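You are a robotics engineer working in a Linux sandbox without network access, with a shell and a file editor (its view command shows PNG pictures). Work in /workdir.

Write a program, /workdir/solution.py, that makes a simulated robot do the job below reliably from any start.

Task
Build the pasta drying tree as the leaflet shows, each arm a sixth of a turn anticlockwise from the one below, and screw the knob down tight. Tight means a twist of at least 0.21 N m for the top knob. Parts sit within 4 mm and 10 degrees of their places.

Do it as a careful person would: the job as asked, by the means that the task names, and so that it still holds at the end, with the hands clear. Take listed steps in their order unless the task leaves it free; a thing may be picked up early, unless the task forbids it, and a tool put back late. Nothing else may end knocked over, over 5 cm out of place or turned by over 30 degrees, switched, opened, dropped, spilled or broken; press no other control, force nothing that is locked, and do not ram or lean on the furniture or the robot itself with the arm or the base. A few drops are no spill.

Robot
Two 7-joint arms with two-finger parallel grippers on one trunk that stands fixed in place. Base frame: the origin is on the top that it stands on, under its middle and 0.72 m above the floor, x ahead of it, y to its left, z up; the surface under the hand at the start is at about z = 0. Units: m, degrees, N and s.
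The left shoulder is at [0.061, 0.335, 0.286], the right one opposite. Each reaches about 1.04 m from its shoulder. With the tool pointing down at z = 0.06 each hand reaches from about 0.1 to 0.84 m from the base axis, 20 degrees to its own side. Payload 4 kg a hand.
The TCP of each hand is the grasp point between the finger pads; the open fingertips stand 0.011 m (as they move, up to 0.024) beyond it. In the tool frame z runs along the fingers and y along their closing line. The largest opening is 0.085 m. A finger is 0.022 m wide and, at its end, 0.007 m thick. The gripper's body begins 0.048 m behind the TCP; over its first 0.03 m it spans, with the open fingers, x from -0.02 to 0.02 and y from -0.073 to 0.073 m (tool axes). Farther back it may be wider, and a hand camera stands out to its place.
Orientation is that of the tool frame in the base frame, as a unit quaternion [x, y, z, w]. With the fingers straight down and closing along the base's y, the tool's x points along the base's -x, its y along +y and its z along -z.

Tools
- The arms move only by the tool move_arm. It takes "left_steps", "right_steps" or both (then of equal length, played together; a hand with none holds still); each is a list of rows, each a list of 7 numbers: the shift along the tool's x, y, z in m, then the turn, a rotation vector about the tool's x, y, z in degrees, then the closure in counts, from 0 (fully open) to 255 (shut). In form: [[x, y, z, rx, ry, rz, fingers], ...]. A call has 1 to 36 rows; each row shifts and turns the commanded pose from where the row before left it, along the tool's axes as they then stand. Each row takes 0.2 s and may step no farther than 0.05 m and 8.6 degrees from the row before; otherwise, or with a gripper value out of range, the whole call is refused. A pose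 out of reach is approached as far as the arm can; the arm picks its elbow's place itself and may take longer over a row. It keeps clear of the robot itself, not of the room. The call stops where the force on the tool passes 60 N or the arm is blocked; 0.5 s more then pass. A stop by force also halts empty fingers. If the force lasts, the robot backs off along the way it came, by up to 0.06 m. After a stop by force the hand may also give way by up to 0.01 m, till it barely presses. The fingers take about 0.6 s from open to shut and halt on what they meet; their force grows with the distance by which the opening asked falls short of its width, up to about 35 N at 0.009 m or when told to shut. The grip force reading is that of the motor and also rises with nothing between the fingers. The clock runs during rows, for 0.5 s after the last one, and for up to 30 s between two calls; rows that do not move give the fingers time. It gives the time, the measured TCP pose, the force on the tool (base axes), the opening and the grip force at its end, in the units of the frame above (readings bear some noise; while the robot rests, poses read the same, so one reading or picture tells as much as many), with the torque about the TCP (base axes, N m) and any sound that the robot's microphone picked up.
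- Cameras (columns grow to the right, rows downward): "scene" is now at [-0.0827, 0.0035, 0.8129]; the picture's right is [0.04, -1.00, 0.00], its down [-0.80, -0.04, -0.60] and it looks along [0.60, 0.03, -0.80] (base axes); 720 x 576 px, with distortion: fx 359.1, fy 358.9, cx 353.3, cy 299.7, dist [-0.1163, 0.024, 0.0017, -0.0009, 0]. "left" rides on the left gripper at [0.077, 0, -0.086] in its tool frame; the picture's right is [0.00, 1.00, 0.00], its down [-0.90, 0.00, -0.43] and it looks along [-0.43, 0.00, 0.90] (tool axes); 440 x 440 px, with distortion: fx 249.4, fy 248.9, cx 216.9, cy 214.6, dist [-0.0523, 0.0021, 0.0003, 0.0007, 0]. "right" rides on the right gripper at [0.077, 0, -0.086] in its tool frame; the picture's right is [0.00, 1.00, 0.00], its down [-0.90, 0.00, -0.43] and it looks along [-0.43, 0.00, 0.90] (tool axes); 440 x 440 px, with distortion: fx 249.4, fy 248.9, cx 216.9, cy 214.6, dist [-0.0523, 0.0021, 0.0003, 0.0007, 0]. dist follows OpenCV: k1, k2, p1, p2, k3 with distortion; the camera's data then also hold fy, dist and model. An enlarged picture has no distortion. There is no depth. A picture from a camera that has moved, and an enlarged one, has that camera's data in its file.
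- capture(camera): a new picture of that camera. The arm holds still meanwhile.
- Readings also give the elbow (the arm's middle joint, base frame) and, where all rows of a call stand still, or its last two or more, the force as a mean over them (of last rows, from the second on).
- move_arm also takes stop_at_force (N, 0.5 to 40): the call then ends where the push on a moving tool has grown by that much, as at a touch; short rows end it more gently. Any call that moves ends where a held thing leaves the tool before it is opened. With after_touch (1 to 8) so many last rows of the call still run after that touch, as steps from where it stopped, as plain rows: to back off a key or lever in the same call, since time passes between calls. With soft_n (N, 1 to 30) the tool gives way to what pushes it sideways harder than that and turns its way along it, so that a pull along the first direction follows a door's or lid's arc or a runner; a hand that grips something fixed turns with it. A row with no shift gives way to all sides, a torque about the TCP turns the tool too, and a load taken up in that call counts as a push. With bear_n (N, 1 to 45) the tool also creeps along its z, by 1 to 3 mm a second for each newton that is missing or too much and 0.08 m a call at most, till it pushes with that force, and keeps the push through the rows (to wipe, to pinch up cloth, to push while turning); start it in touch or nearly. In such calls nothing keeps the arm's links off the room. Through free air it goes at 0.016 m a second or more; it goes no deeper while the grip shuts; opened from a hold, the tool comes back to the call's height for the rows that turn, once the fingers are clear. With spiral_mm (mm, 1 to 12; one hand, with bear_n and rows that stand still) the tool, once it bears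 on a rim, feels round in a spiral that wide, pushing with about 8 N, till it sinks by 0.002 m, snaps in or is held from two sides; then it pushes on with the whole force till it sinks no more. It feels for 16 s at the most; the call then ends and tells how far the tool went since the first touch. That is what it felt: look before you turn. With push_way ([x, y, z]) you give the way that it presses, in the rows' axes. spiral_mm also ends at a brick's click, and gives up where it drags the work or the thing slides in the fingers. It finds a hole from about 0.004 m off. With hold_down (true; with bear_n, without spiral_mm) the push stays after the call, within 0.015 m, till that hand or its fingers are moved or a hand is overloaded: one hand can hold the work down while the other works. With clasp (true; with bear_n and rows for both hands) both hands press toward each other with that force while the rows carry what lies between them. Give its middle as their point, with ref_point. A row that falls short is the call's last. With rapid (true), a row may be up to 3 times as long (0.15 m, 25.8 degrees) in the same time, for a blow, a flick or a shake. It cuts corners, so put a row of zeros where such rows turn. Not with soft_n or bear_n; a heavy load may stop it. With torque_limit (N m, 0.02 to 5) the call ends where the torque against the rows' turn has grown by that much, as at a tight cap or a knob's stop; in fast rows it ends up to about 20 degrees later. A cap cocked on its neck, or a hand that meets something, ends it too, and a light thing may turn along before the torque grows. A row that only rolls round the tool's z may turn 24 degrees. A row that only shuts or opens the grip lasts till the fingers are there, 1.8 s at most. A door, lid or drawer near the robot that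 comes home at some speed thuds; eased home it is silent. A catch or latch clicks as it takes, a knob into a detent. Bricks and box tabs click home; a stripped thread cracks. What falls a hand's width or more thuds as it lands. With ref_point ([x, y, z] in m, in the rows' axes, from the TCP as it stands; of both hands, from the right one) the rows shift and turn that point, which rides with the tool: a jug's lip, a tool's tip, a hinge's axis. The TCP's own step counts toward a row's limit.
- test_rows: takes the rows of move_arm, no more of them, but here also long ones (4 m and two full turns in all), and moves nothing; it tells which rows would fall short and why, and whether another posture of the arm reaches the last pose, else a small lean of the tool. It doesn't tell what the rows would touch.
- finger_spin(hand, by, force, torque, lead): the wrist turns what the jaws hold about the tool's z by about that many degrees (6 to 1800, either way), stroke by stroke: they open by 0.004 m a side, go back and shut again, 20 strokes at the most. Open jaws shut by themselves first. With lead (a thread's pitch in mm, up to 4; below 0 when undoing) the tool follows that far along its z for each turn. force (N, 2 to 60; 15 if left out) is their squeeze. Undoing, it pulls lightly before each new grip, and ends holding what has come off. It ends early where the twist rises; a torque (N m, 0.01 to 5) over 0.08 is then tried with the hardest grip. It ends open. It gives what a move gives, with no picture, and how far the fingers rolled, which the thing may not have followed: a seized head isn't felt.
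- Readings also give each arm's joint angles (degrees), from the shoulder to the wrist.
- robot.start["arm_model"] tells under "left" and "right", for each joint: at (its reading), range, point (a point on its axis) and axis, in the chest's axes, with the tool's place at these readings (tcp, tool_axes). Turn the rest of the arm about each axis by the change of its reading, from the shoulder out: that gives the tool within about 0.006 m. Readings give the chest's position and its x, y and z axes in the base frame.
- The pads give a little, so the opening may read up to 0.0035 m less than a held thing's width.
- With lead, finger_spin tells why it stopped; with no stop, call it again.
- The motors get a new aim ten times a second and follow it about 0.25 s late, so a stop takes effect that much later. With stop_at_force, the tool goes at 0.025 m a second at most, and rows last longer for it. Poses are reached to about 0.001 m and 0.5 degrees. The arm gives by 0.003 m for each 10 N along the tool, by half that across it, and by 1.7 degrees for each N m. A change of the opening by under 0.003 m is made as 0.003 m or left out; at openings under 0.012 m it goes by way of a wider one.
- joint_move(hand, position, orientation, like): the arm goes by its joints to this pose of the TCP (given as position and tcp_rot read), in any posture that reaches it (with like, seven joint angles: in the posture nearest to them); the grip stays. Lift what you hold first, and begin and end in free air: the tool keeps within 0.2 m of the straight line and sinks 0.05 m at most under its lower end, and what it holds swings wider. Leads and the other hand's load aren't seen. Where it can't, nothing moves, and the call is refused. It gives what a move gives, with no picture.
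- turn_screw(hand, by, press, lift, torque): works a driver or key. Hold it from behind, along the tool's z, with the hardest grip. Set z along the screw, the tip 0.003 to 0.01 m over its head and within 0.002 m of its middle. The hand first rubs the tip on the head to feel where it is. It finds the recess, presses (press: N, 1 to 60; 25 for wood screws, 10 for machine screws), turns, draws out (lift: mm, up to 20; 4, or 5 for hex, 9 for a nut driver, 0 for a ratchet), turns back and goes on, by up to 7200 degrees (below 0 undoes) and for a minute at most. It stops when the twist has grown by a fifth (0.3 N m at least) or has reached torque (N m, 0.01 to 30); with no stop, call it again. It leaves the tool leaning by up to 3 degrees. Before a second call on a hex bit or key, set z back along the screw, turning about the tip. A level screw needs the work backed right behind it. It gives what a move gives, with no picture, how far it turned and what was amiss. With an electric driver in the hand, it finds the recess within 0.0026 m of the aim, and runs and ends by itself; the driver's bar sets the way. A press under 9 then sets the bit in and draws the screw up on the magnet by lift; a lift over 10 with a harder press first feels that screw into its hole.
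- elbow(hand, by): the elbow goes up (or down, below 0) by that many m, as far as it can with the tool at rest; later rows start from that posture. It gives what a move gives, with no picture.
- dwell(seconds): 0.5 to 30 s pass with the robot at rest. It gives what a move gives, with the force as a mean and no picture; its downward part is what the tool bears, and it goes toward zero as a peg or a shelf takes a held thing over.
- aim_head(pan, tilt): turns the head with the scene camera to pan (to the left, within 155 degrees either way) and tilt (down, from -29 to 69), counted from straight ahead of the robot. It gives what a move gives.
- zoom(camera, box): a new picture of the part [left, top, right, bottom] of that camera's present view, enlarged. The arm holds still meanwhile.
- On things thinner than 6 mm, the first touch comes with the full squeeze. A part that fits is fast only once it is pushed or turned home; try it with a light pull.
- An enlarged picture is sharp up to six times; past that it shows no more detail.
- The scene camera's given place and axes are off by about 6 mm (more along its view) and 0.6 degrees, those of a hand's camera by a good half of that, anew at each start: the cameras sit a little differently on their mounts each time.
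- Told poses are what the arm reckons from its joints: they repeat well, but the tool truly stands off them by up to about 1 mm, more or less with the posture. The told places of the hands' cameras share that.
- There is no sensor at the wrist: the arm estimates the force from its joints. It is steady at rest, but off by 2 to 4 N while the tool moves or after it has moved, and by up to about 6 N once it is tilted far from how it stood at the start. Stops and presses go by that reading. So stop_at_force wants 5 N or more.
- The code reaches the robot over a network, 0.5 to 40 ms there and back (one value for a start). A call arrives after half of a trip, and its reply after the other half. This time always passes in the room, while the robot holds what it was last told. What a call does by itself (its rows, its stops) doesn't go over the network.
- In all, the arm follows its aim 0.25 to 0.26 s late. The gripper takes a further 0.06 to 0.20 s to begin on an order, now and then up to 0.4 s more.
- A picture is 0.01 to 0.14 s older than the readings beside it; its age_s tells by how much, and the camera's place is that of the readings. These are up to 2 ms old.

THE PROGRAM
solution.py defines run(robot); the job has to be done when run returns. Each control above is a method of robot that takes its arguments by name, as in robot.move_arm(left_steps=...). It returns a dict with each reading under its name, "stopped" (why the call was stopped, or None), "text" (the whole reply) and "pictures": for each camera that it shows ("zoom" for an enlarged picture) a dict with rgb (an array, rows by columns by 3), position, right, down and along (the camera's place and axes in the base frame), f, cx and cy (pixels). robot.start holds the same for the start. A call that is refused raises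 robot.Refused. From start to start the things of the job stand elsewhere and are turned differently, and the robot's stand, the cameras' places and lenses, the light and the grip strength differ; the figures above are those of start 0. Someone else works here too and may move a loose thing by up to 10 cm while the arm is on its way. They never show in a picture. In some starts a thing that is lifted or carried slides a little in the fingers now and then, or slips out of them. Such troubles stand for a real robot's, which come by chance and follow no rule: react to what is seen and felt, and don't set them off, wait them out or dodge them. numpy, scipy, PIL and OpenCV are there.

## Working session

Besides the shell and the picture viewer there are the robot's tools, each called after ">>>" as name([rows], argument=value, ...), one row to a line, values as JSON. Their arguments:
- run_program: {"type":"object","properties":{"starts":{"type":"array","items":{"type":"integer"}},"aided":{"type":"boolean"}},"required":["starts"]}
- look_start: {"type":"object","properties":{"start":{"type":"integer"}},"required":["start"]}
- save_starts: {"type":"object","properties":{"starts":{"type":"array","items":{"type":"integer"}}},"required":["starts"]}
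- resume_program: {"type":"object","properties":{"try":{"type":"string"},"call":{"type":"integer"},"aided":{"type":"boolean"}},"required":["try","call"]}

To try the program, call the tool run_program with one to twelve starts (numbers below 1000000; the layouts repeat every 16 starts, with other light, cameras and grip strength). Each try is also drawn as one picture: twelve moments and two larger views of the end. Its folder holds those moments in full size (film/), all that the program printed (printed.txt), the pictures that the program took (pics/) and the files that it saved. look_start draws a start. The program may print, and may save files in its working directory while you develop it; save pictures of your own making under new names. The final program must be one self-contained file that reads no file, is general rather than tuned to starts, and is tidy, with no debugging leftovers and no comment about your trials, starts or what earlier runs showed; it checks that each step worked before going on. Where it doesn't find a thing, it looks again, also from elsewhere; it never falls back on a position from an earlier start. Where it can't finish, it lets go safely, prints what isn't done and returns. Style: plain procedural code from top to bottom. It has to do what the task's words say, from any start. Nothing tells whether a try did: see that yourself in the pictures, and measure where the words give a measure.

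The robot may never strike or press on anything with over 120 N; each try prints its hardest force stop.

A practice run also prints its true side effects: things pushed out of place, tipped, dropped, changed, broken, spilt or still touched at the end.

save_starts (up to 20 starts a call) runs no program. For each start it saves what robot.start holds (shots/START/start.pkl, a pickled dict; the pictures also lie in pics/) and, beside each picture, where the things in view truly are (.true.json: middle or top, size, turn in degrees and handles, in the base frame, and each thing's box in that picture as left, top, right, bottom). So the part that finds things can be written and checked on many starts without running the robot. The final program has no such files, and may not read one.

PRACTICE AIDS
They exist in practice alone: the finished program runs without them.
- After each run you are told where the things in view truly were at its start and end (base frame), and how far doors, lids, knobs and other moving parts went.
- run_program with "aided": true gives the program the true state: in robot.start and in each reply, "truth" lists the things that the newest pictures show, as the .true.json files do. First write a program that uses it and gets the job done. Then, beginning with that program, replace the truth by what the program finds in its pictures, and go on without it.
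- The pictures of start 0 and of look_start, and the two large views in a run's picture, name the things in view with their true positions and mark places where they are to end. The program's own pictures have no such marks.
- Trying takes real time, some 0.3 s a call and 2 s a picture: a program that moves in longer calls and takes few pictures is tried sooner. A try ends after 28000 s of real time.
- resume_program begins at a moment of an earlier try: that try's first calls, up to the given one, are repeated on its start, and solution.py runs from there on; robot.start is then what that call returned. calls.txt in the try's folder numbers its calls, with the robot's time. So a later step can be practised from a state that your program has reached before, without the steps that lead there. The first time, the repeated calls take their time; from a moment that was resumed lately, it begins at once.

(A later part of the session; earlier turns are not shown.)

View /workdir/tmp/sc0.png

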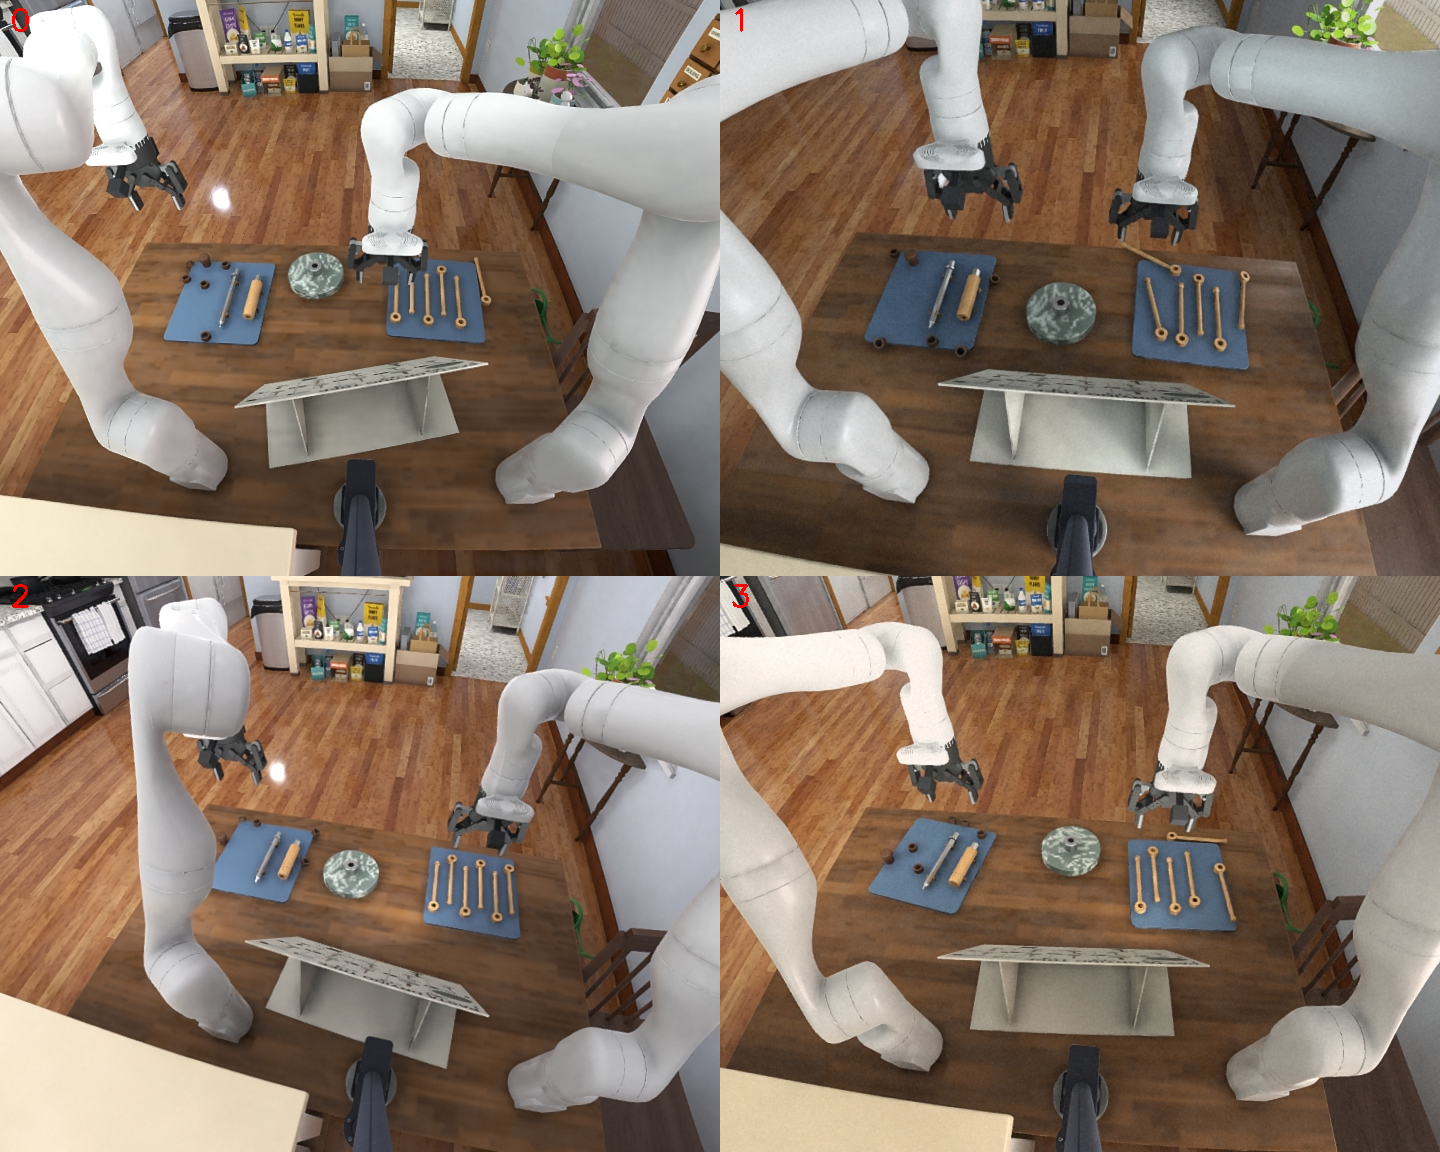

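View /workdir/tmp/sc1.png

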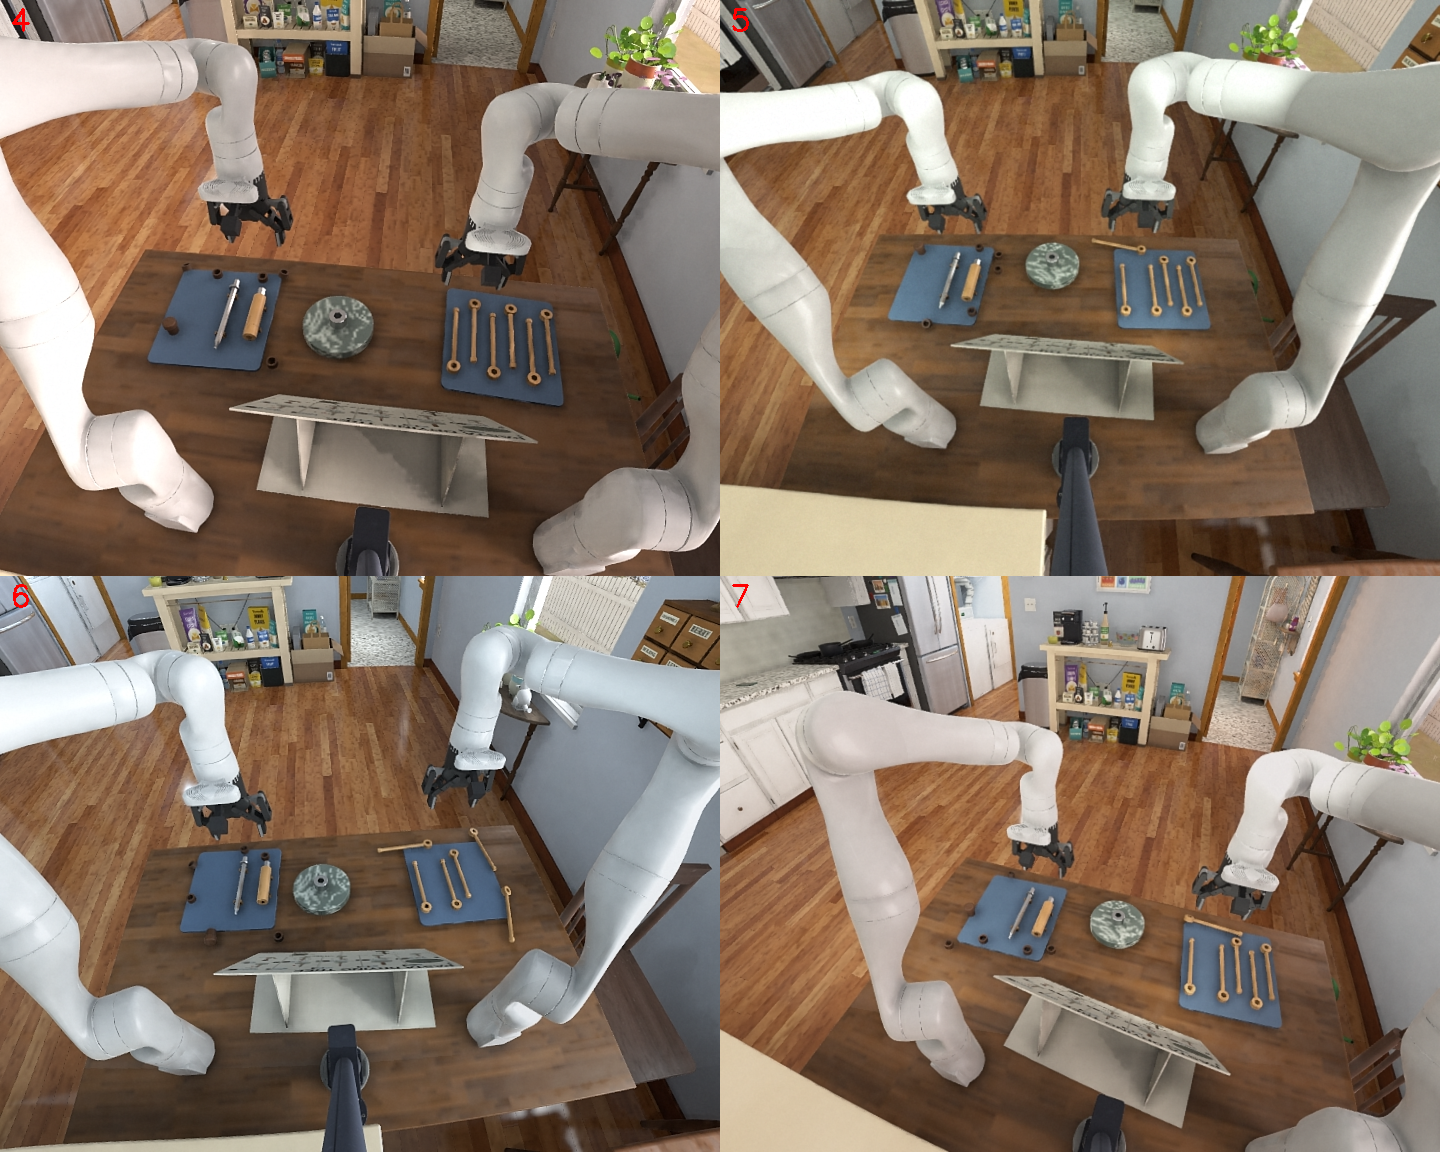

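View /workdir/tmp/sc2.png

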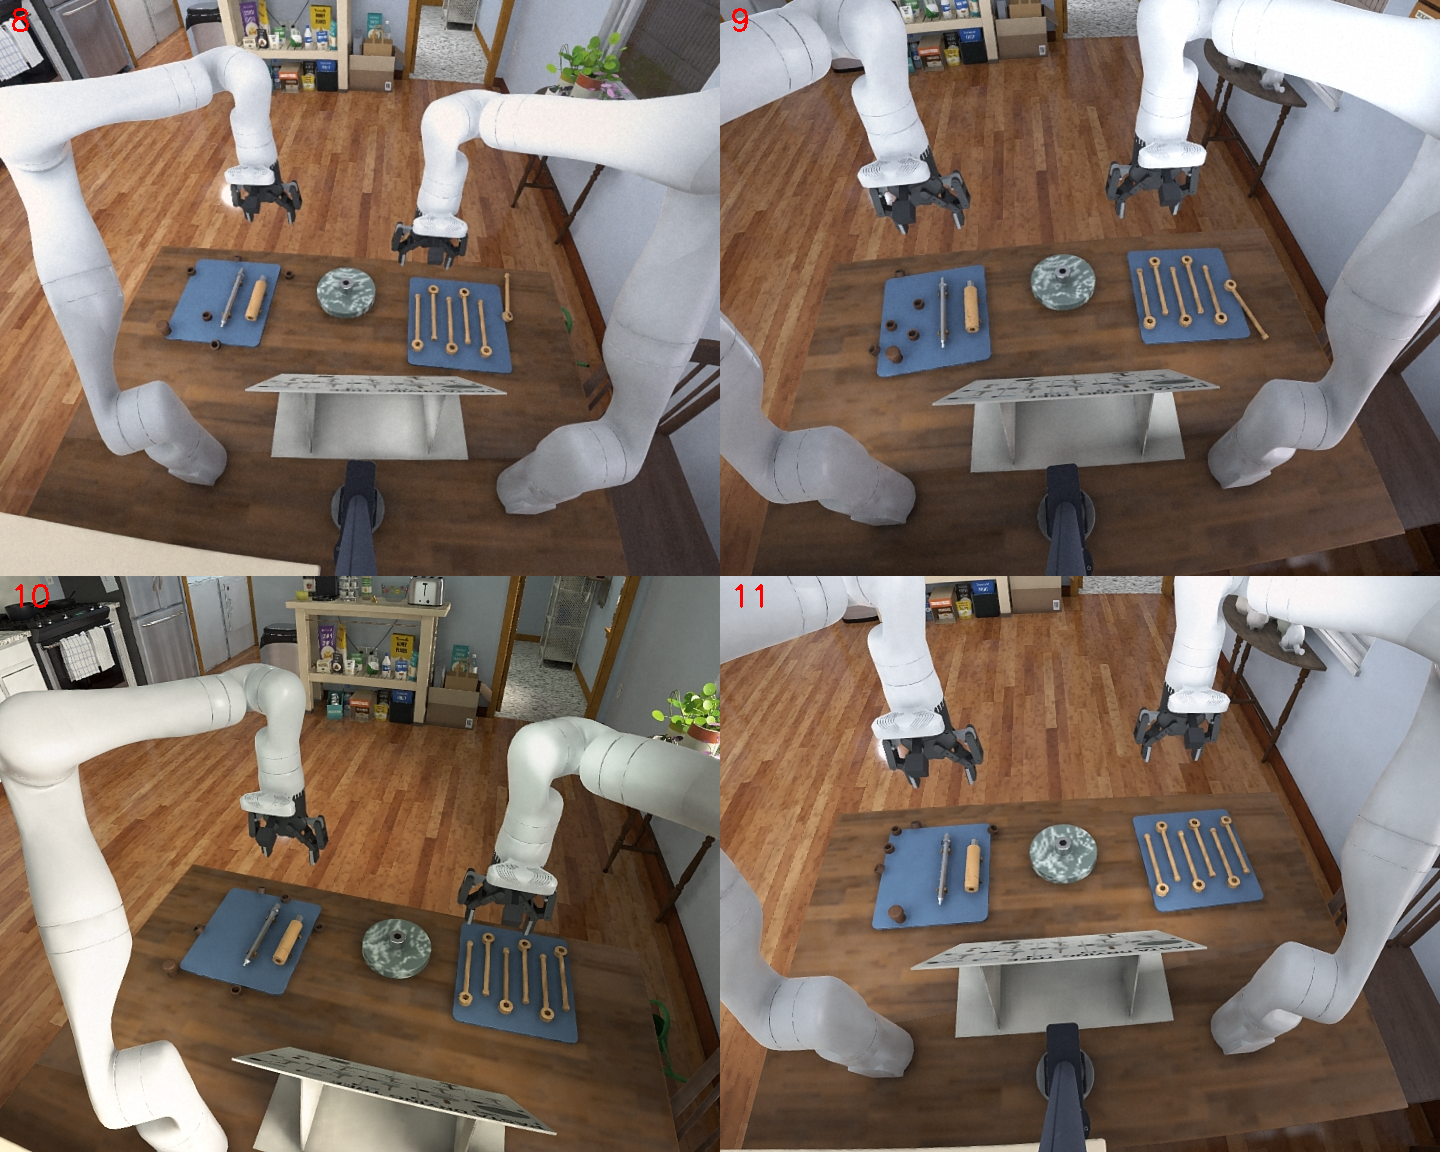

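View /workdir/tmp/sc3.png

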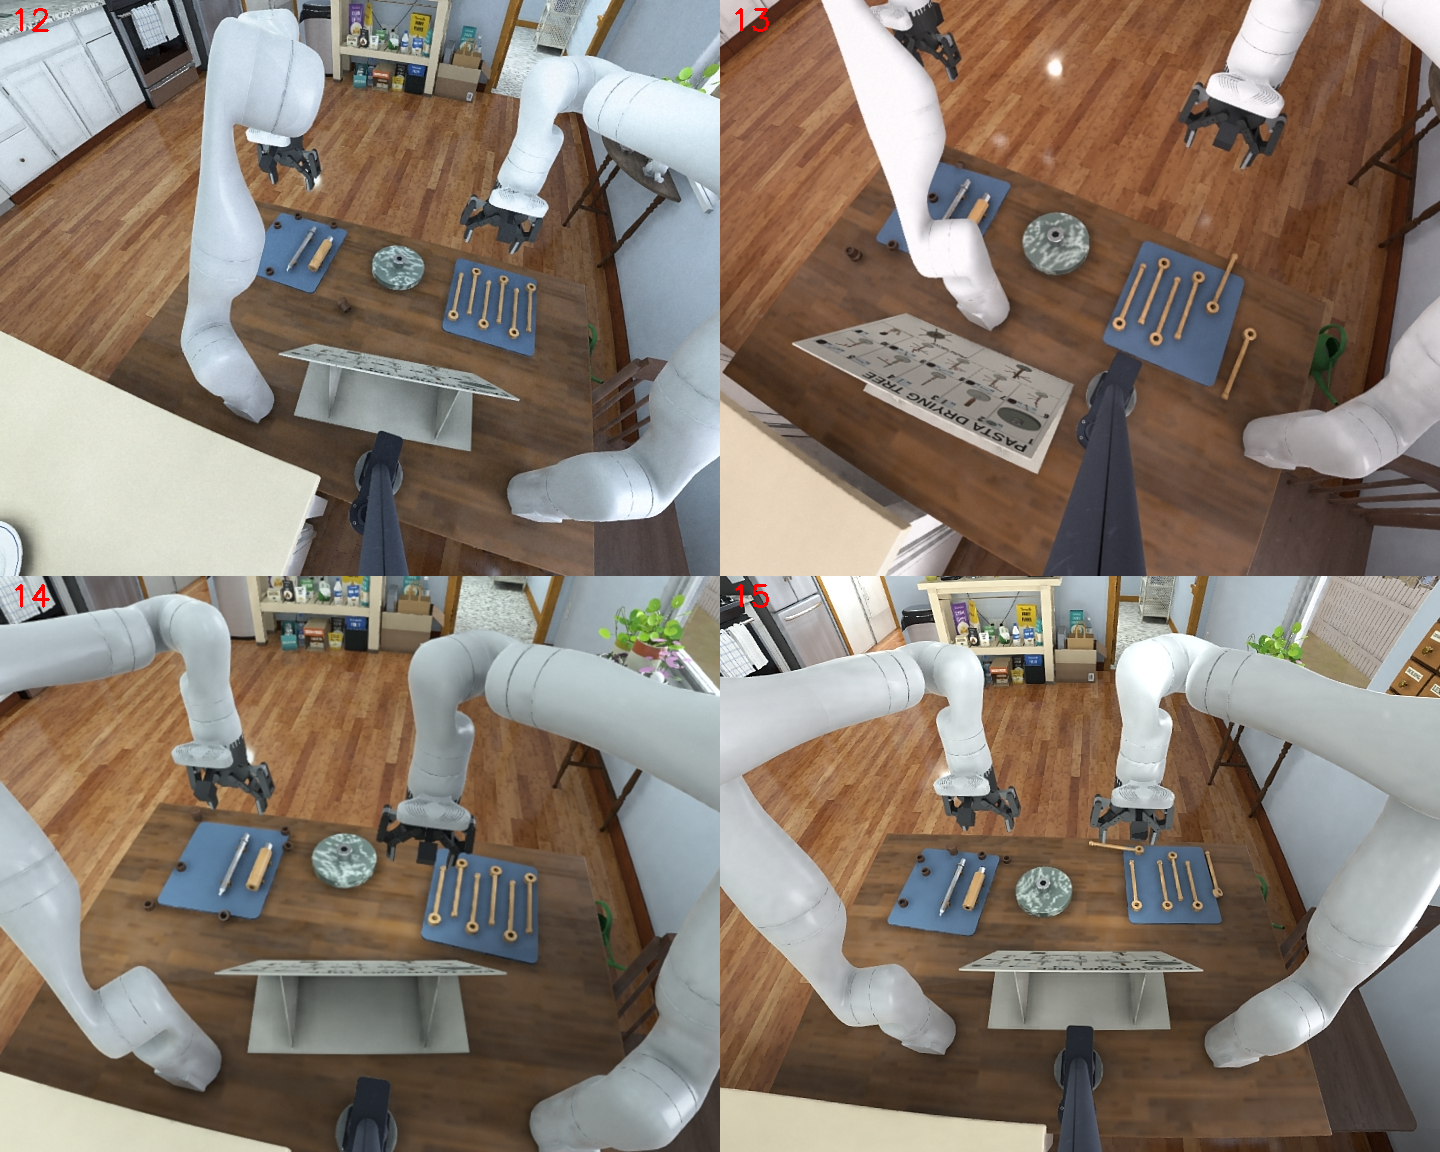

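```bash
cd /workdir; python3 -c "
import json,pickle
for i in range(16):
    T={}
    for c in ['scene','left','right']:
        for t in json.load(open(f'shots/{i}/pics/000_{c}.true.json'))['things']:
            T[(t['name'],tuple(t['centre']))]=t
    s=pickle.load(open(f'shots/{i}/start.pkl','rb'))
    print('==',i,s['left_position'],s['right_position'],s['head pan, tilt'])
    by={}
    for k,t in T.items(): by.setdefault(t['name'],[]).append(t)
    for n in sorted(by):
        print('  ',n,by[n][0]['size'],'; '.join('%.3f %.3f %.3f y%d t%d'%(*t['centre'],t['yaw'],t['tilt']) for t in by[n]))
"
```

```text
== 0 [0.4867, 0.4339, 0.3566] [0.3747, -0.0341, 0.2727] [2.5, 53.3]
   drying arm [0.174, 0.028, 0.014] 0.599 -0.334 0.007 y1 t0; 0.515 -0.255 0.015 y-3 t0; 0.551 -0.214 0.015 y177 t0; 0.520 -0.169 0.015 y-3 t0; 0.556 -0.128 0.015 y177 t0; 0.525 -0.083 0.015 y-3 t0
   hex spindle [0.026, 0.026, 0.201] 0.500 0.380 0.022 y90 t90
   pasta tree foot [0.16, 0.16, 0.053] 0.594 0.147 0.027 y100 t0
   pasta tree leaflet [0.42, 0.193, 0.265] 0.207 0.010 0.133 y103 t0
   spacer ring [0.025, 0.025, 0.014] 0.623 0.541 0.012 y-74 t30; 0.564 0.530 0.015 y104 t0; 0.621 0.424 0.015 y35 t0; 0.374 0.413 0.015 y180 t0; 0.544 0.467 0.015 y-136 t0
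   top knob [0.032, 0.032, 0.038] 0.627 0.487 0.027 y71 t0
   wooden column [0.03, 0.03, 0.141] 0.504 0.311 0.023 y90 t90
== 1 [0.4144, 0.1989, 0.3438] [0.4515, -0.0877, 0.2777] [5.0, 54.0]
   arm board [0.26, 0.28, 0.008] 0.488 -0.226 0.004 y87 t0
   drying arm [0.174, 0.028, 0.014] 0.528 -0.358 0.013 y169 t24; 0.468 -0.290 0.015 y-3 t0; 0.504 -0.249 0.015 y177 t0; 0.473 -0.204 0.015 y-3 t0; 0.639 -0.135 0.013 y58 t2; 0.482 -0.141 0.015 y10 t0
   hex spindle [0.026, 0.026, 0.201] 0.475 0.365 0.022 y90 t90
   pasta tree foot [0.16, 0.16, 0.053] 0.450 0.075 0.027 y90 t0
   spacer ring [0.025, 0.025, 0.014] 0.329 0.281 0.012 y-24 t34; 0.532 0.249 0.011 y13 t22; 0.345 0.352 0.015 y-19 t0; 0.601 0.536 0.007 y-172 t0; 0.330 0.472 0.013 y48 t36
   top knob [0.032, 0.032, 0.038] 0.572 0.471 0.027 y-90 t0
   wooden column [0.03, 0.03, 0.141] 0.480 0.296 0.023 y90 t90
== 2 [0.4898, 0.4118, 0.3368] [0.4411, -0.1302, 0.2899] [12.3, 52.6]
   arm board [0.26, 0.28, 0.008] 0.547 -0.192 0.004 y90 t0
   drying arm [0.174, 0.028, 0.014] 0.564 -0.300 0.015 y-180 t0; 0.530 -0.257 0.015 y0 t0; 0.564 -0.214 0.015 y-180 t0; 0.530 -0.171 0.015 y0 t0; 0.564 -0.128 0.015 y-180 t0; 0.530 -0.085 0.015 y0 t0
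   hex spindle [0.026, 0.026, 0.201] 0.525 0.415 0.022 y90 t90
   pasta tree foot [0.16, 0.16, 0.053] 0.520 0.158 0.027 y89 t0
   spacer ring [0.025, 0.025, 0.014] 0.656 0.507 0.015 y-152 t0; 0.666 0.566 0.012 y141 t30; 0.369 0.579 0.007 y55 t0; 0.658 0.305 0.012 y-93 t29; 0.534 0.301 0.011 y23 t26
   top knob [0.032, 0.032, 0.038] 0.563 0.587 0.019 y-112 t0
   wooden column [0.03, 0.03, 0.141] 0.530 0.346 0.023 y90 t90
== 3 [0.5115, 0.3197, 0.2609] [0.4443, -0.1197, 0.2904] [5.5, 53.8]
   drying arm [0.174, 0.028, 0.014] 0.493 -0.335 0.015 y-175 t0; 0.528 -0.247 0.015 y1 t0; 0.675 -0.282 0.007 y-90 t0; 0.502 -0.197 0.015 y2 t0; 0.534 -0.153 0.015 y-178 t0; 0.499 -0.111 0.015 y2 t0
   hex spindle [0.026, 0.026, 0.201] 0.524 0.415 0.022 y80 t90
   pasta tree foot [0.16, 0.16, 0.053] 0.594 0.073 0.027 y3 t0
   spacer ring [0.025, 0.025, 0.014] 0.492 0.470 0.015 y-51 t0; 0.667 0.388 0.013 y28 t34; 0.563 0.511 0.015 y10 t0; 0.628 0.329 0.015 y-118 t0; 0.680 0.432 0.011 y62 t23
   spindle board [0.26, 0.28, 0.024] 0.528 0.439 0.012 y80 t0
   top knob [0.032, 0.032, 0.038] 0.516 0.563 0.027 y-138 t0
   wooden column [0.03, 0.03, 0.141] 0.516 0.346 0.023 y80 t90
== 4 [0.4753, 0.2618, 0.2703] [0.4379, -0.1399, 0.2475] [6.9, 51.5]
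   arm board [0.26, 0.28, 0.008] 0.478 -0.260 0.004 y86 t0
   drying arm [0.174, 0.028, 0.014] 0.487 -0.369 0.015 y176 t0; 0.456 -0.323 0.015 y-4 t0; 0.493 -0.283 0.015 y176 t0; 0.462 -0.237 0.015 y-4 t0; 0.499 -0.197 0.015 y176 t0; 0.468 -0.152 0.015 y-4 t0
   hex spindle [0.026, 0.026, 0.201] 0.477 0.376 0.022 y92 t90
   pasta tree foot [0.16, 0.16, 0.053] 0.475 0.113 0.027 y103 t0
   spacer ring [0.025, 0.025, 0.014] 0.366 0.243 0.007 y109 t0; 0.598 0.440 0.015 y35 t0; 0.614 0.531 0.012 y32 t27; 0.620 0.273 0.011 y60 t26; 0.597 0.321 0.015 y118 t0
   top knob [0.032, 0.032, 0.038] 0.418 0.491 0.027 y-64 t0
   wooden column [0.03, 0.03, 0.141] 0.484 0.308 0.023 y92 t90
== 5 [0.4636, 0.2828, 0.2504] [0.4441, -0.1196, 0.2835] [1.1, 58.0]
   drying arm [0.174, 0.028, 0.014] 0.492 -0.348 0.015 y-180 t0; 0.458 -0.304 0.015 y0 t0; 0.492 -0.262 0.015 y-180 t0; 0.458 -0.218 0.015 y0 t0; 0.625 -0.126 0.012 y74 t3; 0.458 -0.132 0.015 y0 t0
   hex spindle [0.026, 0.026, 0.201] 0.478 0.380 0.022 y87 t90
   pasta tree foot [0.16, 0.16, 0.053] 0.541 0.078 0.027 y165 t0
   spacer ring [0.025, 0.025, 0.014] 0.605 0.313 0.015 y170 t0; 0.334 0.416 0.012 y61 t31; 0.524 0.243 0.007 y6 t0; 0.372 0.294 0.015 y-12 t0; 0.581 0.248 0.007 y73 t0
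   spindle board [0.26, 0.28, 0.024] 0.480 0.405 0.012 y87 t0
   top knob [0.032, 0.032, 0.038] 0.591 0.501 0.027 y-57 t0
   wooden column [0.03, 0.03, 0.141] 0.479 0.311 0.023 y87 t90
== 6 [0.4232, 0.1804, 0.304] [0.4663, -0.2797, 0.3105] [-5.4, 53.8]
   arm board [0.26, 0.28, 0.008] 0.466 -0.359 0.004 y90 t0
   drying arm [0.174, 0.028, 0.014] 0.570 -0.480 0.014 y-174 t9; 0.336 -0.480 0.013 y165 t29; 0.483 -0.381 0.015 y-180 t0; 0.449 -0.338 0.015 y0 t0; 0.598 -0.235 0.013 y93 t2; 0.449 -0.252 0.015 y0 t0
   hex spindle [0.026, 0.026, 0.201] 0.497 0.259 0.022 y88 t90
   pasta tree foot [0.16, 0.16, 0.053] 0.465 0.028 0.027 y80 t0
   spacer ring [0.025, 0.025, 0.014] 0.328 0.147 0.007 y95 t0; 0.632 0.263 0.015 y-130 t0; 0.464 0.399 0.015 y-110 t0; 0.589 0.420 0.011 y148 t25; 0.598 0.196 0.015 y5 t0
   top knob [0.032, 0.032, 0.038] 0.338 0.324 0.015 y88 t82
   wooden column [0.03, 0.03, 0.141] 0.499 0.190 0.023 y88 t90
== 7 [0.467, 0.2788, 0.2515] [0.4397, -0.133, 0.2842] [18.4, 44.0]
   drying arm [0.174, 0.028, 0.014] 0.510 -0.345 0.015 y-177 t0; 0.474 -0.304 0.015 y3 t0; 0.506 -0.259 0.015 y-177 t0; 0.470 -0.218 0.015 y3 t0; 0.622 -0.187 0.014 y-95 t32; 0.466 -0.132 0.015 y3 t0
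   hex spindle [0.026, 0.026, 0.201] 0.490 0.374 0.022 y93 t90
   pasta tree foot [0.16, 0.16, 0.053] 0.544 0.091 0.027 y173 t0
   spacer ring [0.025, 0.025, 0.014] 0.402 0.247 0.007 y35 t0; 0.635 0.479 0.011 y-18 t26; 0.375 0.306 0.015 y-125 t0; 0.324 0.531 0.007 y177 t0; 0.368 0.441 0.015 y-14 t0
   spindle board [0.26, 0.28, 0.024] 0.490 0.399 0.012 y93 t0
   top knob [0.032, 0.032, 0.038] 0.444 0.525 0.027 y-2 t0
   wooden column [0.03, 0.03, 0.141] 0.499 0.305 0.023 y93 t90
== 8 [0.527, 0.2418, 0.2744] [0.4482, -0.1021, 0.249] [5.1, 53.3]
   arm board [0.26, 0.28, 0.008] 0.468 -0.227 0.004 y89 t0
   drying arm [0.174, 0.028, 0.014] 0.564 -0.377 0.010 y-10 t31; 0.450 -0.291 0.015 y-1 t0; 0.485 -0.249 0.015 y179 t0; 0.452 -0.205 0.015 y-1 t0; 0.487 -0.163 0.015 y179 t0; 0.454 -0.120 0.015 y-1 t0
   hex spindle [0.026, 0.026, 0.201] 0.484 0.382 0.022 y90 t90
   pasta tree foot [0.16, 0.16, 0.053] 0.534 0.076 0.027 y20 t0
   spacer ring [0.025, 0.025, 0.014] 0.337 0.387 0.012 y-77 t28; 0.585 0.246 0.007 y119 t0; 0.417 0.436 0.015 y158 t0; 0.631 0.413 0.012 y109 t36; 0.567 0.536 0.015 y-92 t0
   top knob [0.032, 0.032, 0.038] 0.363 0.532 0.027 y-70 t0
   wooden column [0.03, 0.03, 0.141] 0.489 0.313 0.023 y90 t90
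== 9 [0.4231, 0.1821, 0.3485] [0.4202, -0.1856, 0.3444] [-6.0, 55.2]
   drying arm [0.174, 0.028, 0.014] 0.403 -0.477 0.012 y-165 t4; 0.454 -0.406 0.015 y-3 t0; 0.490 -0.365 0.015 y177 t0; 0.458 -0.320 0.015 y-3 t0; 0.494 -0.279 0.015 y177 t0; 0.462 -0.234 0.015 y-3 t0
   hex spindle [0.026, 0.026, 0.201] 0.469 0.253 0.022 y95 t90
   pasta tree foot [0.16, 0.16, 0.053] 0.534 -0.041 0.027 y29 t0
   spacer ring [0.025, 0.025, 0.014] 0.608 0.381 0.012 y-70 t27; 0.445 0.378 0.015 y32 t0; 0.501 0.317 0.015 y-94 t0; 0.414 0.320 0.015 y-16 t0; 0.384 0.409 0.012 y-149 t28
   spindle board [0.26, 0.28, 0.024] 0.468 0.278 0.012 y95 t0
   top knob [0.032, 0.032, 0.038] 0.358 0.352 0.027 y-131 t0
   wooden column [0.03, 0.03, 0.141] 0.480 0.185 0.023 y95 t90
== 10 [0.5146, 0.3094, 0.2985] [0.4526, -0.0822, 0.2905] [15.2, 42.3]
   drying arm [0.174, 0.028, 0.014] 0.589 -0.285 0.015 y-179 t0; 0.554 -0.242 0.015 y1 t0; 0.587 -0.199 0.015 y-179 t0; 0.552 -0.156 0.015 y1 t0; 0.585 -0.113 0.015 y-179 t0; 0.550 -0.070 0.015 y1 t0
   hex spindle [0.026, 0.026, 0.201] 0.524 0.415 0.022 y90 t90
   pasta tree foot [0.16, 0.16, 0.053] 0.577 0.098 0.027 y80 t0
   spacer ring [0.025, 0.025, 0.014] 0.590 0.294 0.007 y31 t0; 0.501 0.577 0.012 y-62 t30; 0.656 0.409 0.015 y13 t0; 0.368 0.409 0.007 y-32 t0; 0.670 0.484 0.013 y67 t36
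   spindle board [0.26, 0.28, 0.024] 0.525 0.440 0.012 y90 t0
   top knob [0.032, 0.032, 0.038] 0.373 0.575 0.019 y109 t0
   wooden column [0.03, 0.03, 0.141] 0.530 0.346 0.023 y90 t90
== 11 [0.4255, 0.1748, 0.3338] [0.4933, -0.2282, 0.3047] [-3.1, 56.4]
   arm board [0.26, 0.28, 0.008] 0.468 -0.343 0.004 y93 t0
   drying arm [0.174, 0.028, 0.014] 0.491 -0.449 0.015 y-177 t0; 0.455 -0.408 0.015 y3 t0; 0.487 -0.363 0.015 y-177 t0; 0.450 -0.322 0.015 y3 t0; 0.482 -0.277 0.015 y-177 t0; 0.446 -0.236 0.015 y3 t0
   hex spindle [0.026, 0.026, 0.201] 0.462 0.260 0.022 y91 t90
   pasta tree foot [0.16, 0.16, 0.053] 0.491 -0.023 0.027 y93 t0
   spacer ring [0.025, 0.025, 0.014] 0.591 0.399 0.015 y129 t0; 0.609 0.351 0.012 y-155 t27; 0.577 0.150 0.012 y-18 t32; 0.476 0.420 0.013 y-164 t36; 0.535 0.407 0.015 y-167 t0
   top knob [0.032, 0.032, 0.038] 0.341 0.347 0.027 y60 t0
   wooden column [0.03, 0.03, 0.141] 0.468 0.191 0.023 y91 t90
== 12 [0.4954, 0.3843, 0.3142] [0.4521, -0.0855, 0.3182] [19.3, 56.3]
   drying arm [0.174, 0.028, 0.014] 0.562 -0.298 0.015 y180 t0; 0.528 -0.255 0.015 y0 t0; 0.562 -0.212 0.015 y180 t0; 0.529 -0.169 0.015 y0 t0; 0.563 -0.126 0.015 y180 t0; 0.529 -0.083 0.015 y0 t0
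   hex spindle [0.026, 0.026, 0.201] 0.543 0.418 0.022 y88 t90
   pasta tree foot [0.16, 0.16, 0.053] 0.576 0.109 0.027 y-1 t0
   spacer ring [0.025, 0.025, 0.014] 0.681 0.362 0.015 y-168 t0; 0.682 0.496 0.015 y173 t0; 0.468 0.569 0.015 y95 t0; 0.618 0.545 0.015 y180 t0; 0.428 0.475 0.015 y80 t0
   spindle board [0.26, 0.28, 0.024] 0.545 0.443 0.012 y88 t0
   top knob [0.032, 0.032, 0.038] 0.388 0.218 0.015 y-77 t82
   wooden column [0.03, 0.03, 0.141] 0.545 0.349 0.023 y88 t90
== 13 [0.4181, 0.6256, 0.2745] [0.3761, 0.0118, 0.3549] [25.9, 68.8]
   arm board [0.26, 0.28, 0.008] 0.247 -0.055 0.004 y92 t0
   drying arm [0.174, 0.028, 0.014] 0.190 -0.224 0.007 y177 t0; 0.354 -0.131 0.014 y-3 t1; 0.265 -0.076 0.015 y-178 t0; 0.229 -0.034 0.015 y2 t0; 0.261 0.010 0.015 y-178 t0; 0.226 0.052 0.015 y2 t0
   hex spindle [0.026, 0.026, 0.201] 0.236 0.549 0.022 y95 t90
   pasta tree foot [0.16, 0.16, 0.053] 0.274 0.267 0.027 y-109 t0
   spacer ring [0.025, 0.025, 0.014] 0.253 0.619 0.015 y-139 t0; 0.372 0.687 0.012 y-71 t31; 0.376 0.616 0.013 y162 t39; 0.091 0.630 0.015 y124 t0
   spindle board [0.26, 0.28, 0.024] 0.234 0.574 0.012 y95 t0
   top knob [0.032, 0.032, 0.038] 0.027 0.707 0.019 y-144 t180
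   wooden column [0.03, 0.03, 0.141] 0.247 0.481 0.023 y95 t90
== 14 [0.4439, 0.3143, 0.3038] [0.3751, -0.0236, 0.3035] [9.9, 51.8]
   drying arm [0.174, 0.028, 0.014] 0.535 -0.310 0.015 y175 t0; 0.505 -0.264 0.015 y-5 t0; 0.543 -0.225 0.015 y175 t0; 0.514 -0.179 0.015 y-5 t0; 0.552 -0.139 0.015 y175 t0; 0.522 -0.093 0.015 y-5 t0
   hex spindle [0.026, 0.026, 0.201] 0.525 0.415 0.022 y90 t90
   pasta tree foot [0.16, 0.16, 0.053] 0.590 0.147 0.027 y160 t0
   pasta tree leaflet [0.42, 0.193, 0.265] 0.229 0.051 0.133 y100 t0
   spacer ring [0.025, 0.025, 0.014] 0.661 0.321 0.015 y72 t0; 0.378 0.387 0.012 y-48 t30; 0.610 0.301 0.012 y-20 t27; 0.495 0.550 0.015 y10 t0; 0.375 0.582 0.007 y-83 t0
   top knob [0.032, 0.032, 0.038] 0.680 0.586 0.019 y2 t0
   wooden column [0.03, 0.03, 0.141] 0.530 0.346 0.023 y90 t90
== 15 [0.4101, 0.2074, 0.3213] [0.3669, -0.0785, 0.3425] [2.1, 53.5]
   drying arm [0.174, 0.028, 0.014] 0.544 -0.388 0.010 y0 t30; 0.495 -0.315 0.015 y2 t0; 0.527 -0.272 0.015 y-178 t0; 0.492 -0.230 0.015 y2 t0; 0.634 -0.096 0.012 y78 t5; 0.490 -0.144 0.015 y2 t0
   hex spindle [0.026, 0.026, 0.201] 0.456 0.382 0.022 y85 t90
   pasta tree foot [0.16, 0.16, 0.053] 0.456 0.115 0.027 y86 t0
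   pasta tree leaflet [0.42, 0.193, 0.265] 0.183 0.005 0.133 y92 t0
   spacer ring [0.025, 0.025, 0.014] 0.578 0.321 0.015 y-32 t0; 0.572 0.243 0.007 y31 t0; 0.395 0.516 0.015 y12 t0; 0.508 0.483 0.015 y128 t0; 0.559 0.516 0.015 y-161 t0
   top knob [0.032, 0.032, 0.038] 0.593 0.416 0.027 y4 t0
   wooden column [0.03, 0.03, 0.141] 0.454 0.313 0.023 y85 t90
```

```bash
cd /workdir; cat > solution.py <<'EOF'
import numpy as np, cv2, pickle
from scipy.spatial.transform import Rotation as Rot

def pose(r,h):
    return np.array(r[h+'_position']), Rot.from_quat(r[h+'_tcp_rot']).as_matrix()
def rows(p0,R0,p1,R1,g):
    rv=Rot.from_matrix(R0.T@R1).as_rotvec()
    n=int(max(1,np.ceil(np.linalg.norm(p1-p0)/0.045),np.ceil(np.degrees(np.linalg.norm(rv))/8)))
    out=[];R=R0
    for i in range(n):
        out.append([*(R.T@(p1-p0)/n),*np.degrees(rv/n),g]); R=R@Rot.from_rotvec(rv/n).as_matrix()
    return [[float(v) for v in r] for r in out]
D=np.diag([-1.,1,-1])
def run(robot):
    r=robot.start
    def go(h,p,R,g=0):
        nonlocal r
        r=robot.move_arm(**{h+'_steps':rows(*pose(r,h),np.array(p),R,g)})
        print(r['text'], list(r['pictures']))
    # leaflet
    R=Rot.from_euler('y',75,degrees=True).as_matrix()@D
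    go('right',[0.45,0.05,0.30],Rot.from_euler('y',30,degrees=True).as_matrix()@D)
    R=Rot.from_euler('z',13,degrees=True).as_matrix()@Rot.from_euler('y',70,degrees=True).as_matrix()@D
    go('right',[0.50,0.08,0.30],R)
    a=robot.capture(camera='right'); print(a['text'],a.keys())
    a=robot.zoom(camera='right',box=[0,0,440,300]); print(a['text'],{k:(v if k!='rgb' else v.shape) for k,v in a['pictures']['zoom'].items()})
    for b in ([40,40,220,220],[220,40,400,220],[40,160,220,340],[220,160,400,340]):
        robot.zoom(camera='right',box=b)
    go('right',[0.5,-0.2,0.15],D)
    robot.capture(camera='right')
    robot.zoom(camera='right',box=[110,110,330,330])
    go('left',[0.52,0.35,0.12],D)
    robot.capture(camera='left')
    robot.zoom(camera='left',box=[110,110,330,330])
    go('left',[0.594,0.147,0.12],D)
    robot.zoom(camera='left',box=[150,150,300,300])
    go('left',[0.627,0.487,0.10],D)
    robot.zoom(camera='left',box=[110,150,330,370])
    robot.zoom(camera='scene',box=[160,230,360,350])
EOF
```

```text
(no output)
```

>>> run_program(starts=[0], aided=true)

```text
start 0: the program ran to its end; ended at 10 s after 19 calls; force stops 0; side effects: none; picture: runs/002_start0/film.png
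truly, at the start (base frame, m): pasta tree foot middle [0.594, 0.147, 0.027], turned 100.0 degrees; wooden column middle [0.504, 0.311, 0.023], turned 90.0 degrees; hex spindle middle [0.5, 0.38, 0.022], turned 90.0 degrees; drying arm middle [0.599, -0.334, 0.007], turned 1.0 degrees; spacer ring middle [0.623, 0.541, 0.012], turned -74.0 degrees; drying arm middle [0.515, -0.255, 0.015], turned -3.0 degrees; spacer ring middle [0.564, 0.53, 0.015], turned 104.0 degrees; drying arm middle [0.551, -0.214, 0.015], turned 177.0 degrees; spacer ring middle [0.621, 0.424, 0.015], turned 35.0 degrees; drying arm middle [0.52, -0.169, 0.015], turned -3.0 degrees; spacer ring middle [0.374, 0.413, 0.015], turned 180.0 degrees; drying arm middle [0.556, -0.128, 0.015], turned 177.0 degrees; spacer ring middle [0.544, 0.467, 0.015], turned -136.0 degrees; drying arm middle [0.525, -0.083, 0.015], turned -3.0 degrees; top knob middle [0.627, 0.487, 0.027], turned 71.0 degrees; pasta tree leaflet middle [0.207, 0.01, 0.133], turned 103.0 degrees
truly, at the end (base frame, m): pasta tree foot middle [0.594, 0.147, 0.027], turned 100.0 degrees; wooden column middle [0.504, 0.311, 0.023], turned 90.0 degrees; hex spindle middle [0.5, 0.38, 0.022], turned 90.0 degrees; drying arm middle [0.599, -0.334, 0.007], turned 1.0 degrees; spacer ring middle [0.623, 0.541, 0.012], turned -74.0 degrees; drying arm middle [0.515, -0.255, 0.015], turned -3.0 degrees; spacer ring middle [0.564, 0.53, 0.015], turned 104.0 degrees; drying arm middle [0.551, -0.214, 0.015], turned 177.0 degrees; spacer ring middle [0.621, 0.424, 0.015], turned 35.0 degrees; drying arm middle [0.52, -0.169, 0.015], turned -3.0 degrees; spacer ring middle [0.374, 0.413, 0.015], turned 180.0 degrees; drying arm middle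 [0.556, -0.128, 0.015], turned 177.0 degrees; spacer ring middle [0.544, 0.467, 0.015], turned -136.0 degrees; drying arm middle [0.525, -0.083, 0.015], turned -3.0 degrees; top knob middle [0.627, 0.487, 0.027], turned 71.0 degrees; arm board middle [0.536, -0.191, 0.004], turned 87.0 degrees
0.0001, 0.2857]
chest axes: [[1.0, -0.0001, 0.0], [0.0001, 1.0, 0.0], [0.0, 0.0, 1.0]]
head pan, tilt: [2.5, 53.3] []
time: 6.4
left_position: [0.5193, 0.3501, 0.1193]
left_tcp_rot: [0.0, 1.0, 0.002, -0.001]
left_force: [-0.6, -0.3, -0.2]
left_torque: [-0.05, -0.1, 0.0]
left_finger_gap: 0.0851
left_grip_force: 0.2
left_joint angles: [17.9, 34.9, 30.9, 100.4, -22.0, 50.9, -157.5]
left_elbow: [0.294, 0.261, 0.6291]
right_position: [0.5, -0.2001, 0.1499]
right_tcp_rot: [-0.001, 1.0, -0.001, 0.0]
right_force: [0.2, 1.3, 0.3]
right_torque: [-0.24, 0.1, -0.19]
right_finger_gap: 0.0851
right_grip_force: 0.1
right_joint angles: [2.4, 31.8, -20.9, 97.1, 13.6, 53.7, 151.5]
right_elbow: [0.2799, -0.327, 0.6451]
left joints allow a turn about the tool's z of: [360.0, -50.0]
chest position: [-0.0001, 0.0001, 0.2857]
chest axes: [[1.0, 0.0, 0.0], [0.0, 1.0, 0.0], [0.0, 0.0, 1.0]]
head pan, tilt: [2.5, 53.3] []
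time: 8.0
left_position: [0.5942, 0.1465, 0.1215]
left_tcp_rot: [-0.001, 1.0, 0.0, -0.001]
left_force: [-0.5, 0.9, -0.2]
left_torque: [-0.15, -0.15, -0.04]
left_finger_gap: 0.0851
left_grip_force: 0.1
left_joint angles: [42.3, 50.1, 46.3, 77.1, -36.7, 68.1, -173.0]
left_elbow: [0.3058, 0.116, 0.5522]
right_position: [0.5, -0.2002, 0.1499]
right_tcp_rot: [-0.001, 1.0, -0.001, 0.0]
right_force: [0.2, 1.2, 0.3]
right_torque: [-0.25, 0.14, -0.14]
right_finger_gap: 0.0851
right_grip_force: 0.1
right_joint angles: [2.4, 31.8, -20.9, 97.0, 13.6, 53.7, 151.6]
right_elbow: [0.2799, -0.327, 0.6451]
left joints allow a turn about the tool's z of: [360.0, -10.0]
chest position: [-0.0001, 0.0001, 0.2857]
chest axes: [[1.0, 0.0, 0.0], [0.0, 1.0, 0.0], [0.0, 0.0, 1.0]]
head pan, tilt: [2.5, 53.3] []
time: 10.1
left_position: [0.6276, 0.4883, 0.0983]
left_tcp_rot: [0.0, 1.0, -0.004, -0.001]
left_force: [-0.8, -1.3, -0.4]
left_torque: [0.04, -0.23, 0.11]
left_finger_gap: 0.0851
left_grip_force: 0.0
left_joint angles: [4.6, 53.9, 42.9, 71.9, -36.8, 68.1, -140.1]
left_elbow: [0.4018, 0.3101, 0.53]
right_position: [0.5, -0.2001, 0.1499]
right_tcp_rot: [-0.001, 1.0, -0.001, 0.0]
right_force: [0.3, 1.3, 0.1]
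right_torque: [-0.28, 0.09, -0.08]
right_finger_gap: 0.0851
right_grip_force: 0.0
right_joint angles: [2.4, 31.8, -20.9, 97.1, 13.6, 53.7, 151.5]
right_elbow: [0.2799, -0.327, 0.6451]
left joints allow a turn about the tool's z of: [360.0, -40.0]
chest position: [-0.0001, 0.0001, 0.2857]
chest axes: [[1.0, 0.0, 0.0], [0.0, 1.0, 0.0], [0.0, 0.0, 1.0]]
head pan, tilt: [2.5, 53.3] []
```

```bash
cd /workdir; ls -R runs/002_start0; cat runs/002_start0/calls.txt | cut -c1-200; sed -n 40,60p runs/002_start0/printed.txt; cat runs/002_start0/pics/*zoom*.json
```

```text
runs/002_start0:
calls.txt
film
film.png
pics
printed.txt
solution.py

runs/002_start0/film:
00_0s.png
01_0s.png
02_0s.png
03_6s.png
04_6s.png
05_6s.png
06_6s.png
07_6s.png
08_6s.png
09_10s.png
10_10s.png
11_10s.png

runs/002_start0/pics:
000_left.json
000_left.png
000_right.json
000_right.png
000_scene.json
000_scene.png
003_right.json
003_right.png
004_zoom.json
004_zoom.png
005_zoom.json
005_zoom.png
006_zoom.json
006_zoom.png
007_zoom.json
007_zoom.png
008_zoom.json
008_zoom.png
010_right.json
010_right.png
011_zoom.json
011_zoom.png
014_left.json
014_left.png
015_zoom.json
015_zoom.png
017_zoom.json
017_zoom.png
019_zoom.json
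019_zoom.png
020_zoom.json
020_zoom.png
1 1.8 s move_arm
2 2.6 s move_arm
3 2.6 s capture
4 2.6 s zoom
5 2.6 s zoom
6 2.7 s zoom
7 2.7 s zoom
8 2.7 s zoom
9 4.7 s move_arm
10 4.7 s capture
11 4.7 s zoom
12 6.4 s move_arm
13 6.4 s capture
14 6.4 s zoom
15 8.0 s move_arm
16 8.0 s zoom
17 10.1 s move_arm
18 10.1 s zoom
19 10.1 s zoom
right hand out of reach, approached as far as the arm can: row 1 (row 1: joint 6 at its end (1 is at the shoulder); short by 0.011 m and 7.0 degrees)
right joints allow a turn about the tool's z of: [310.0, -50.0]
chest position: [-0.0001, 0.0001, 0.2857]
chest axes: [[1.0, 0.0, 0.0], [0.0, 1.0, 0.0], [0.0, 0.0, 1.0]]
head pan, tilt: [2.5, 53.3] []
taken dict_keys(['stopped', 'text', 'taken', 'truth', 'pictures'])
0.91 times; it has an f, cx and cy of its own {'position': array([0.4168, 0.045 , 0.4122]), 'right': array([-9.0e-04,  1.0e+00,  4.5e-03]), 'down': array([ 0.9988,  0.001 , -0.0493]), 'along': array([-0.0492,  0.0044, -0.9988]), 'f': 227.0, 'cx': 217.2, 'cy': 228.2, 'age_s': 0.024, 'rgb': (440, 440, 3)}
time: 4.7
left_position: [0.4867, 0.4339, 0.3565]
left_tcp_rot: [0.0, 1.0, 0.001, 0.0]
left_force: [0.1, -0.6, 0.0]
left_torque: [0.14, -0.01, -0.02]
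left_finger_gap: 0.0851
left_grip_force: 0.0
left_joint angles: [11.8, 18.9, 37.5, 77.6, -11.3, 87.1, -155.3]
left_elbow: [0.1991, 0.3079, 0.683]
right_position: [0.5002, -0.2002, 0.1496]
right_tcp_rot: [-0.002, 1.0, 0.0, 0.0]
right_force: [0.1, 1.5, 0.8]
right_torque: [-0.18, 0.17, -0.2]
right_finger_gap: 0.0851
{"position": [0.4168, 0.045, 0.4122], "right": [-0.0009, 1.0, 0.0045], "down": [0.9988, 0.001, -0.0493], "along": [-0.0492, 0.0044, -0.9988], "f": 227.0, "cx": 217.2, "cy": 228.2, "age_s": 0.024}{"position": [0.4168, 0.045, 0.4122], "right": [-0.0009, 1.0, 0.0045], "down": [0.9988, 0.001, -0.0493], "along": [-0.0492, 0.0044, -0.9988], "f": 573.7, "cx": 432.5, "cy": 427.1, "age_s": 0.024}{"position": [0.4167, 0.0451, 0.4123], "right": [-0.0011, 1.0, 0.0044], "down": [0.9988, 0.0013, -0.0492], "along": [-0.0491, 0.0043, -0.9988], "f": 574.0, "cx": -6.9, "cy": 427.1, "age_s": 0.044}{"position": [0.4167, 0.0451, 0.4123], "right": [-0.0012, 1.0, 0.0042], "down": [0.9988, 0.0014, -0.0491], "along": [-0.0491, 0.0041, -0.9988], "f": 583.6, "cx": 432.6, "cy": 132.5, "age_s": 0.03}{"position": [0.4167, 0.0451, 0.4123], "right": [-0.0012, 1.0, 0.0041], "down": [0.9988, 0.0014, -0.0491], "along": [-0.049, 0.004, -0.9988], "f": 584.0, "cx": -7.4, "cy": 132.5, "age_s": 0.04}{"position": [0.4219, -0.2001, 0.2363], "right": [-0.0022, 1.0, 0.0001], "down": [0.9023, 0.002, 0.4312], "along": [0.4312, 0.001, -0.9023], "f": 487.1, "cx": 213.9, "cy": 209.0, "age_s": 0.042}{"position": [0.4423, 0.3493, 0.2048], "right": [0.0003, 1.0, 0.0026], "down": [0.9033, -0.0014, 0.429], "along": [0.429, 0.0023, -0.9033], "f": 487.1, "cx": 213.9, "cy": 209.0, "age_s": 0.045}{"position": [0.5172, 0.146, 0.2067], "right": [-0.0015, 1.0, -0.0008], "down": [0.9031, 0.0018, 0.4295], "along": [0.4295,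 -0.0, -0.9031], "f": 722.3, "cx": 196.1, "cy": 189.1, "age_s": 0.016}{"position": [0.5504, 0.4888, 0.1838], "right": [0.0007, 1.0, -0.0093], "down": [0.9031, 0.0034, 0.4293], "along": [0.4294, -0.0087, -0.9031], "f": 483.0, "cx": 213.9, "cy": 127.8, "age_s": 0.038}{"position": [-0.0827, 0.0035, 0.8129], "right": [0.0443, -0.999, 0.0], "down": [-0.801, -0.0355, -0.5976], "along": [0.597, 0.0265, -0.8018], "f": 1245.6, "cx": 696.4, "cy": 325.1, "age_s": 0.04}
```

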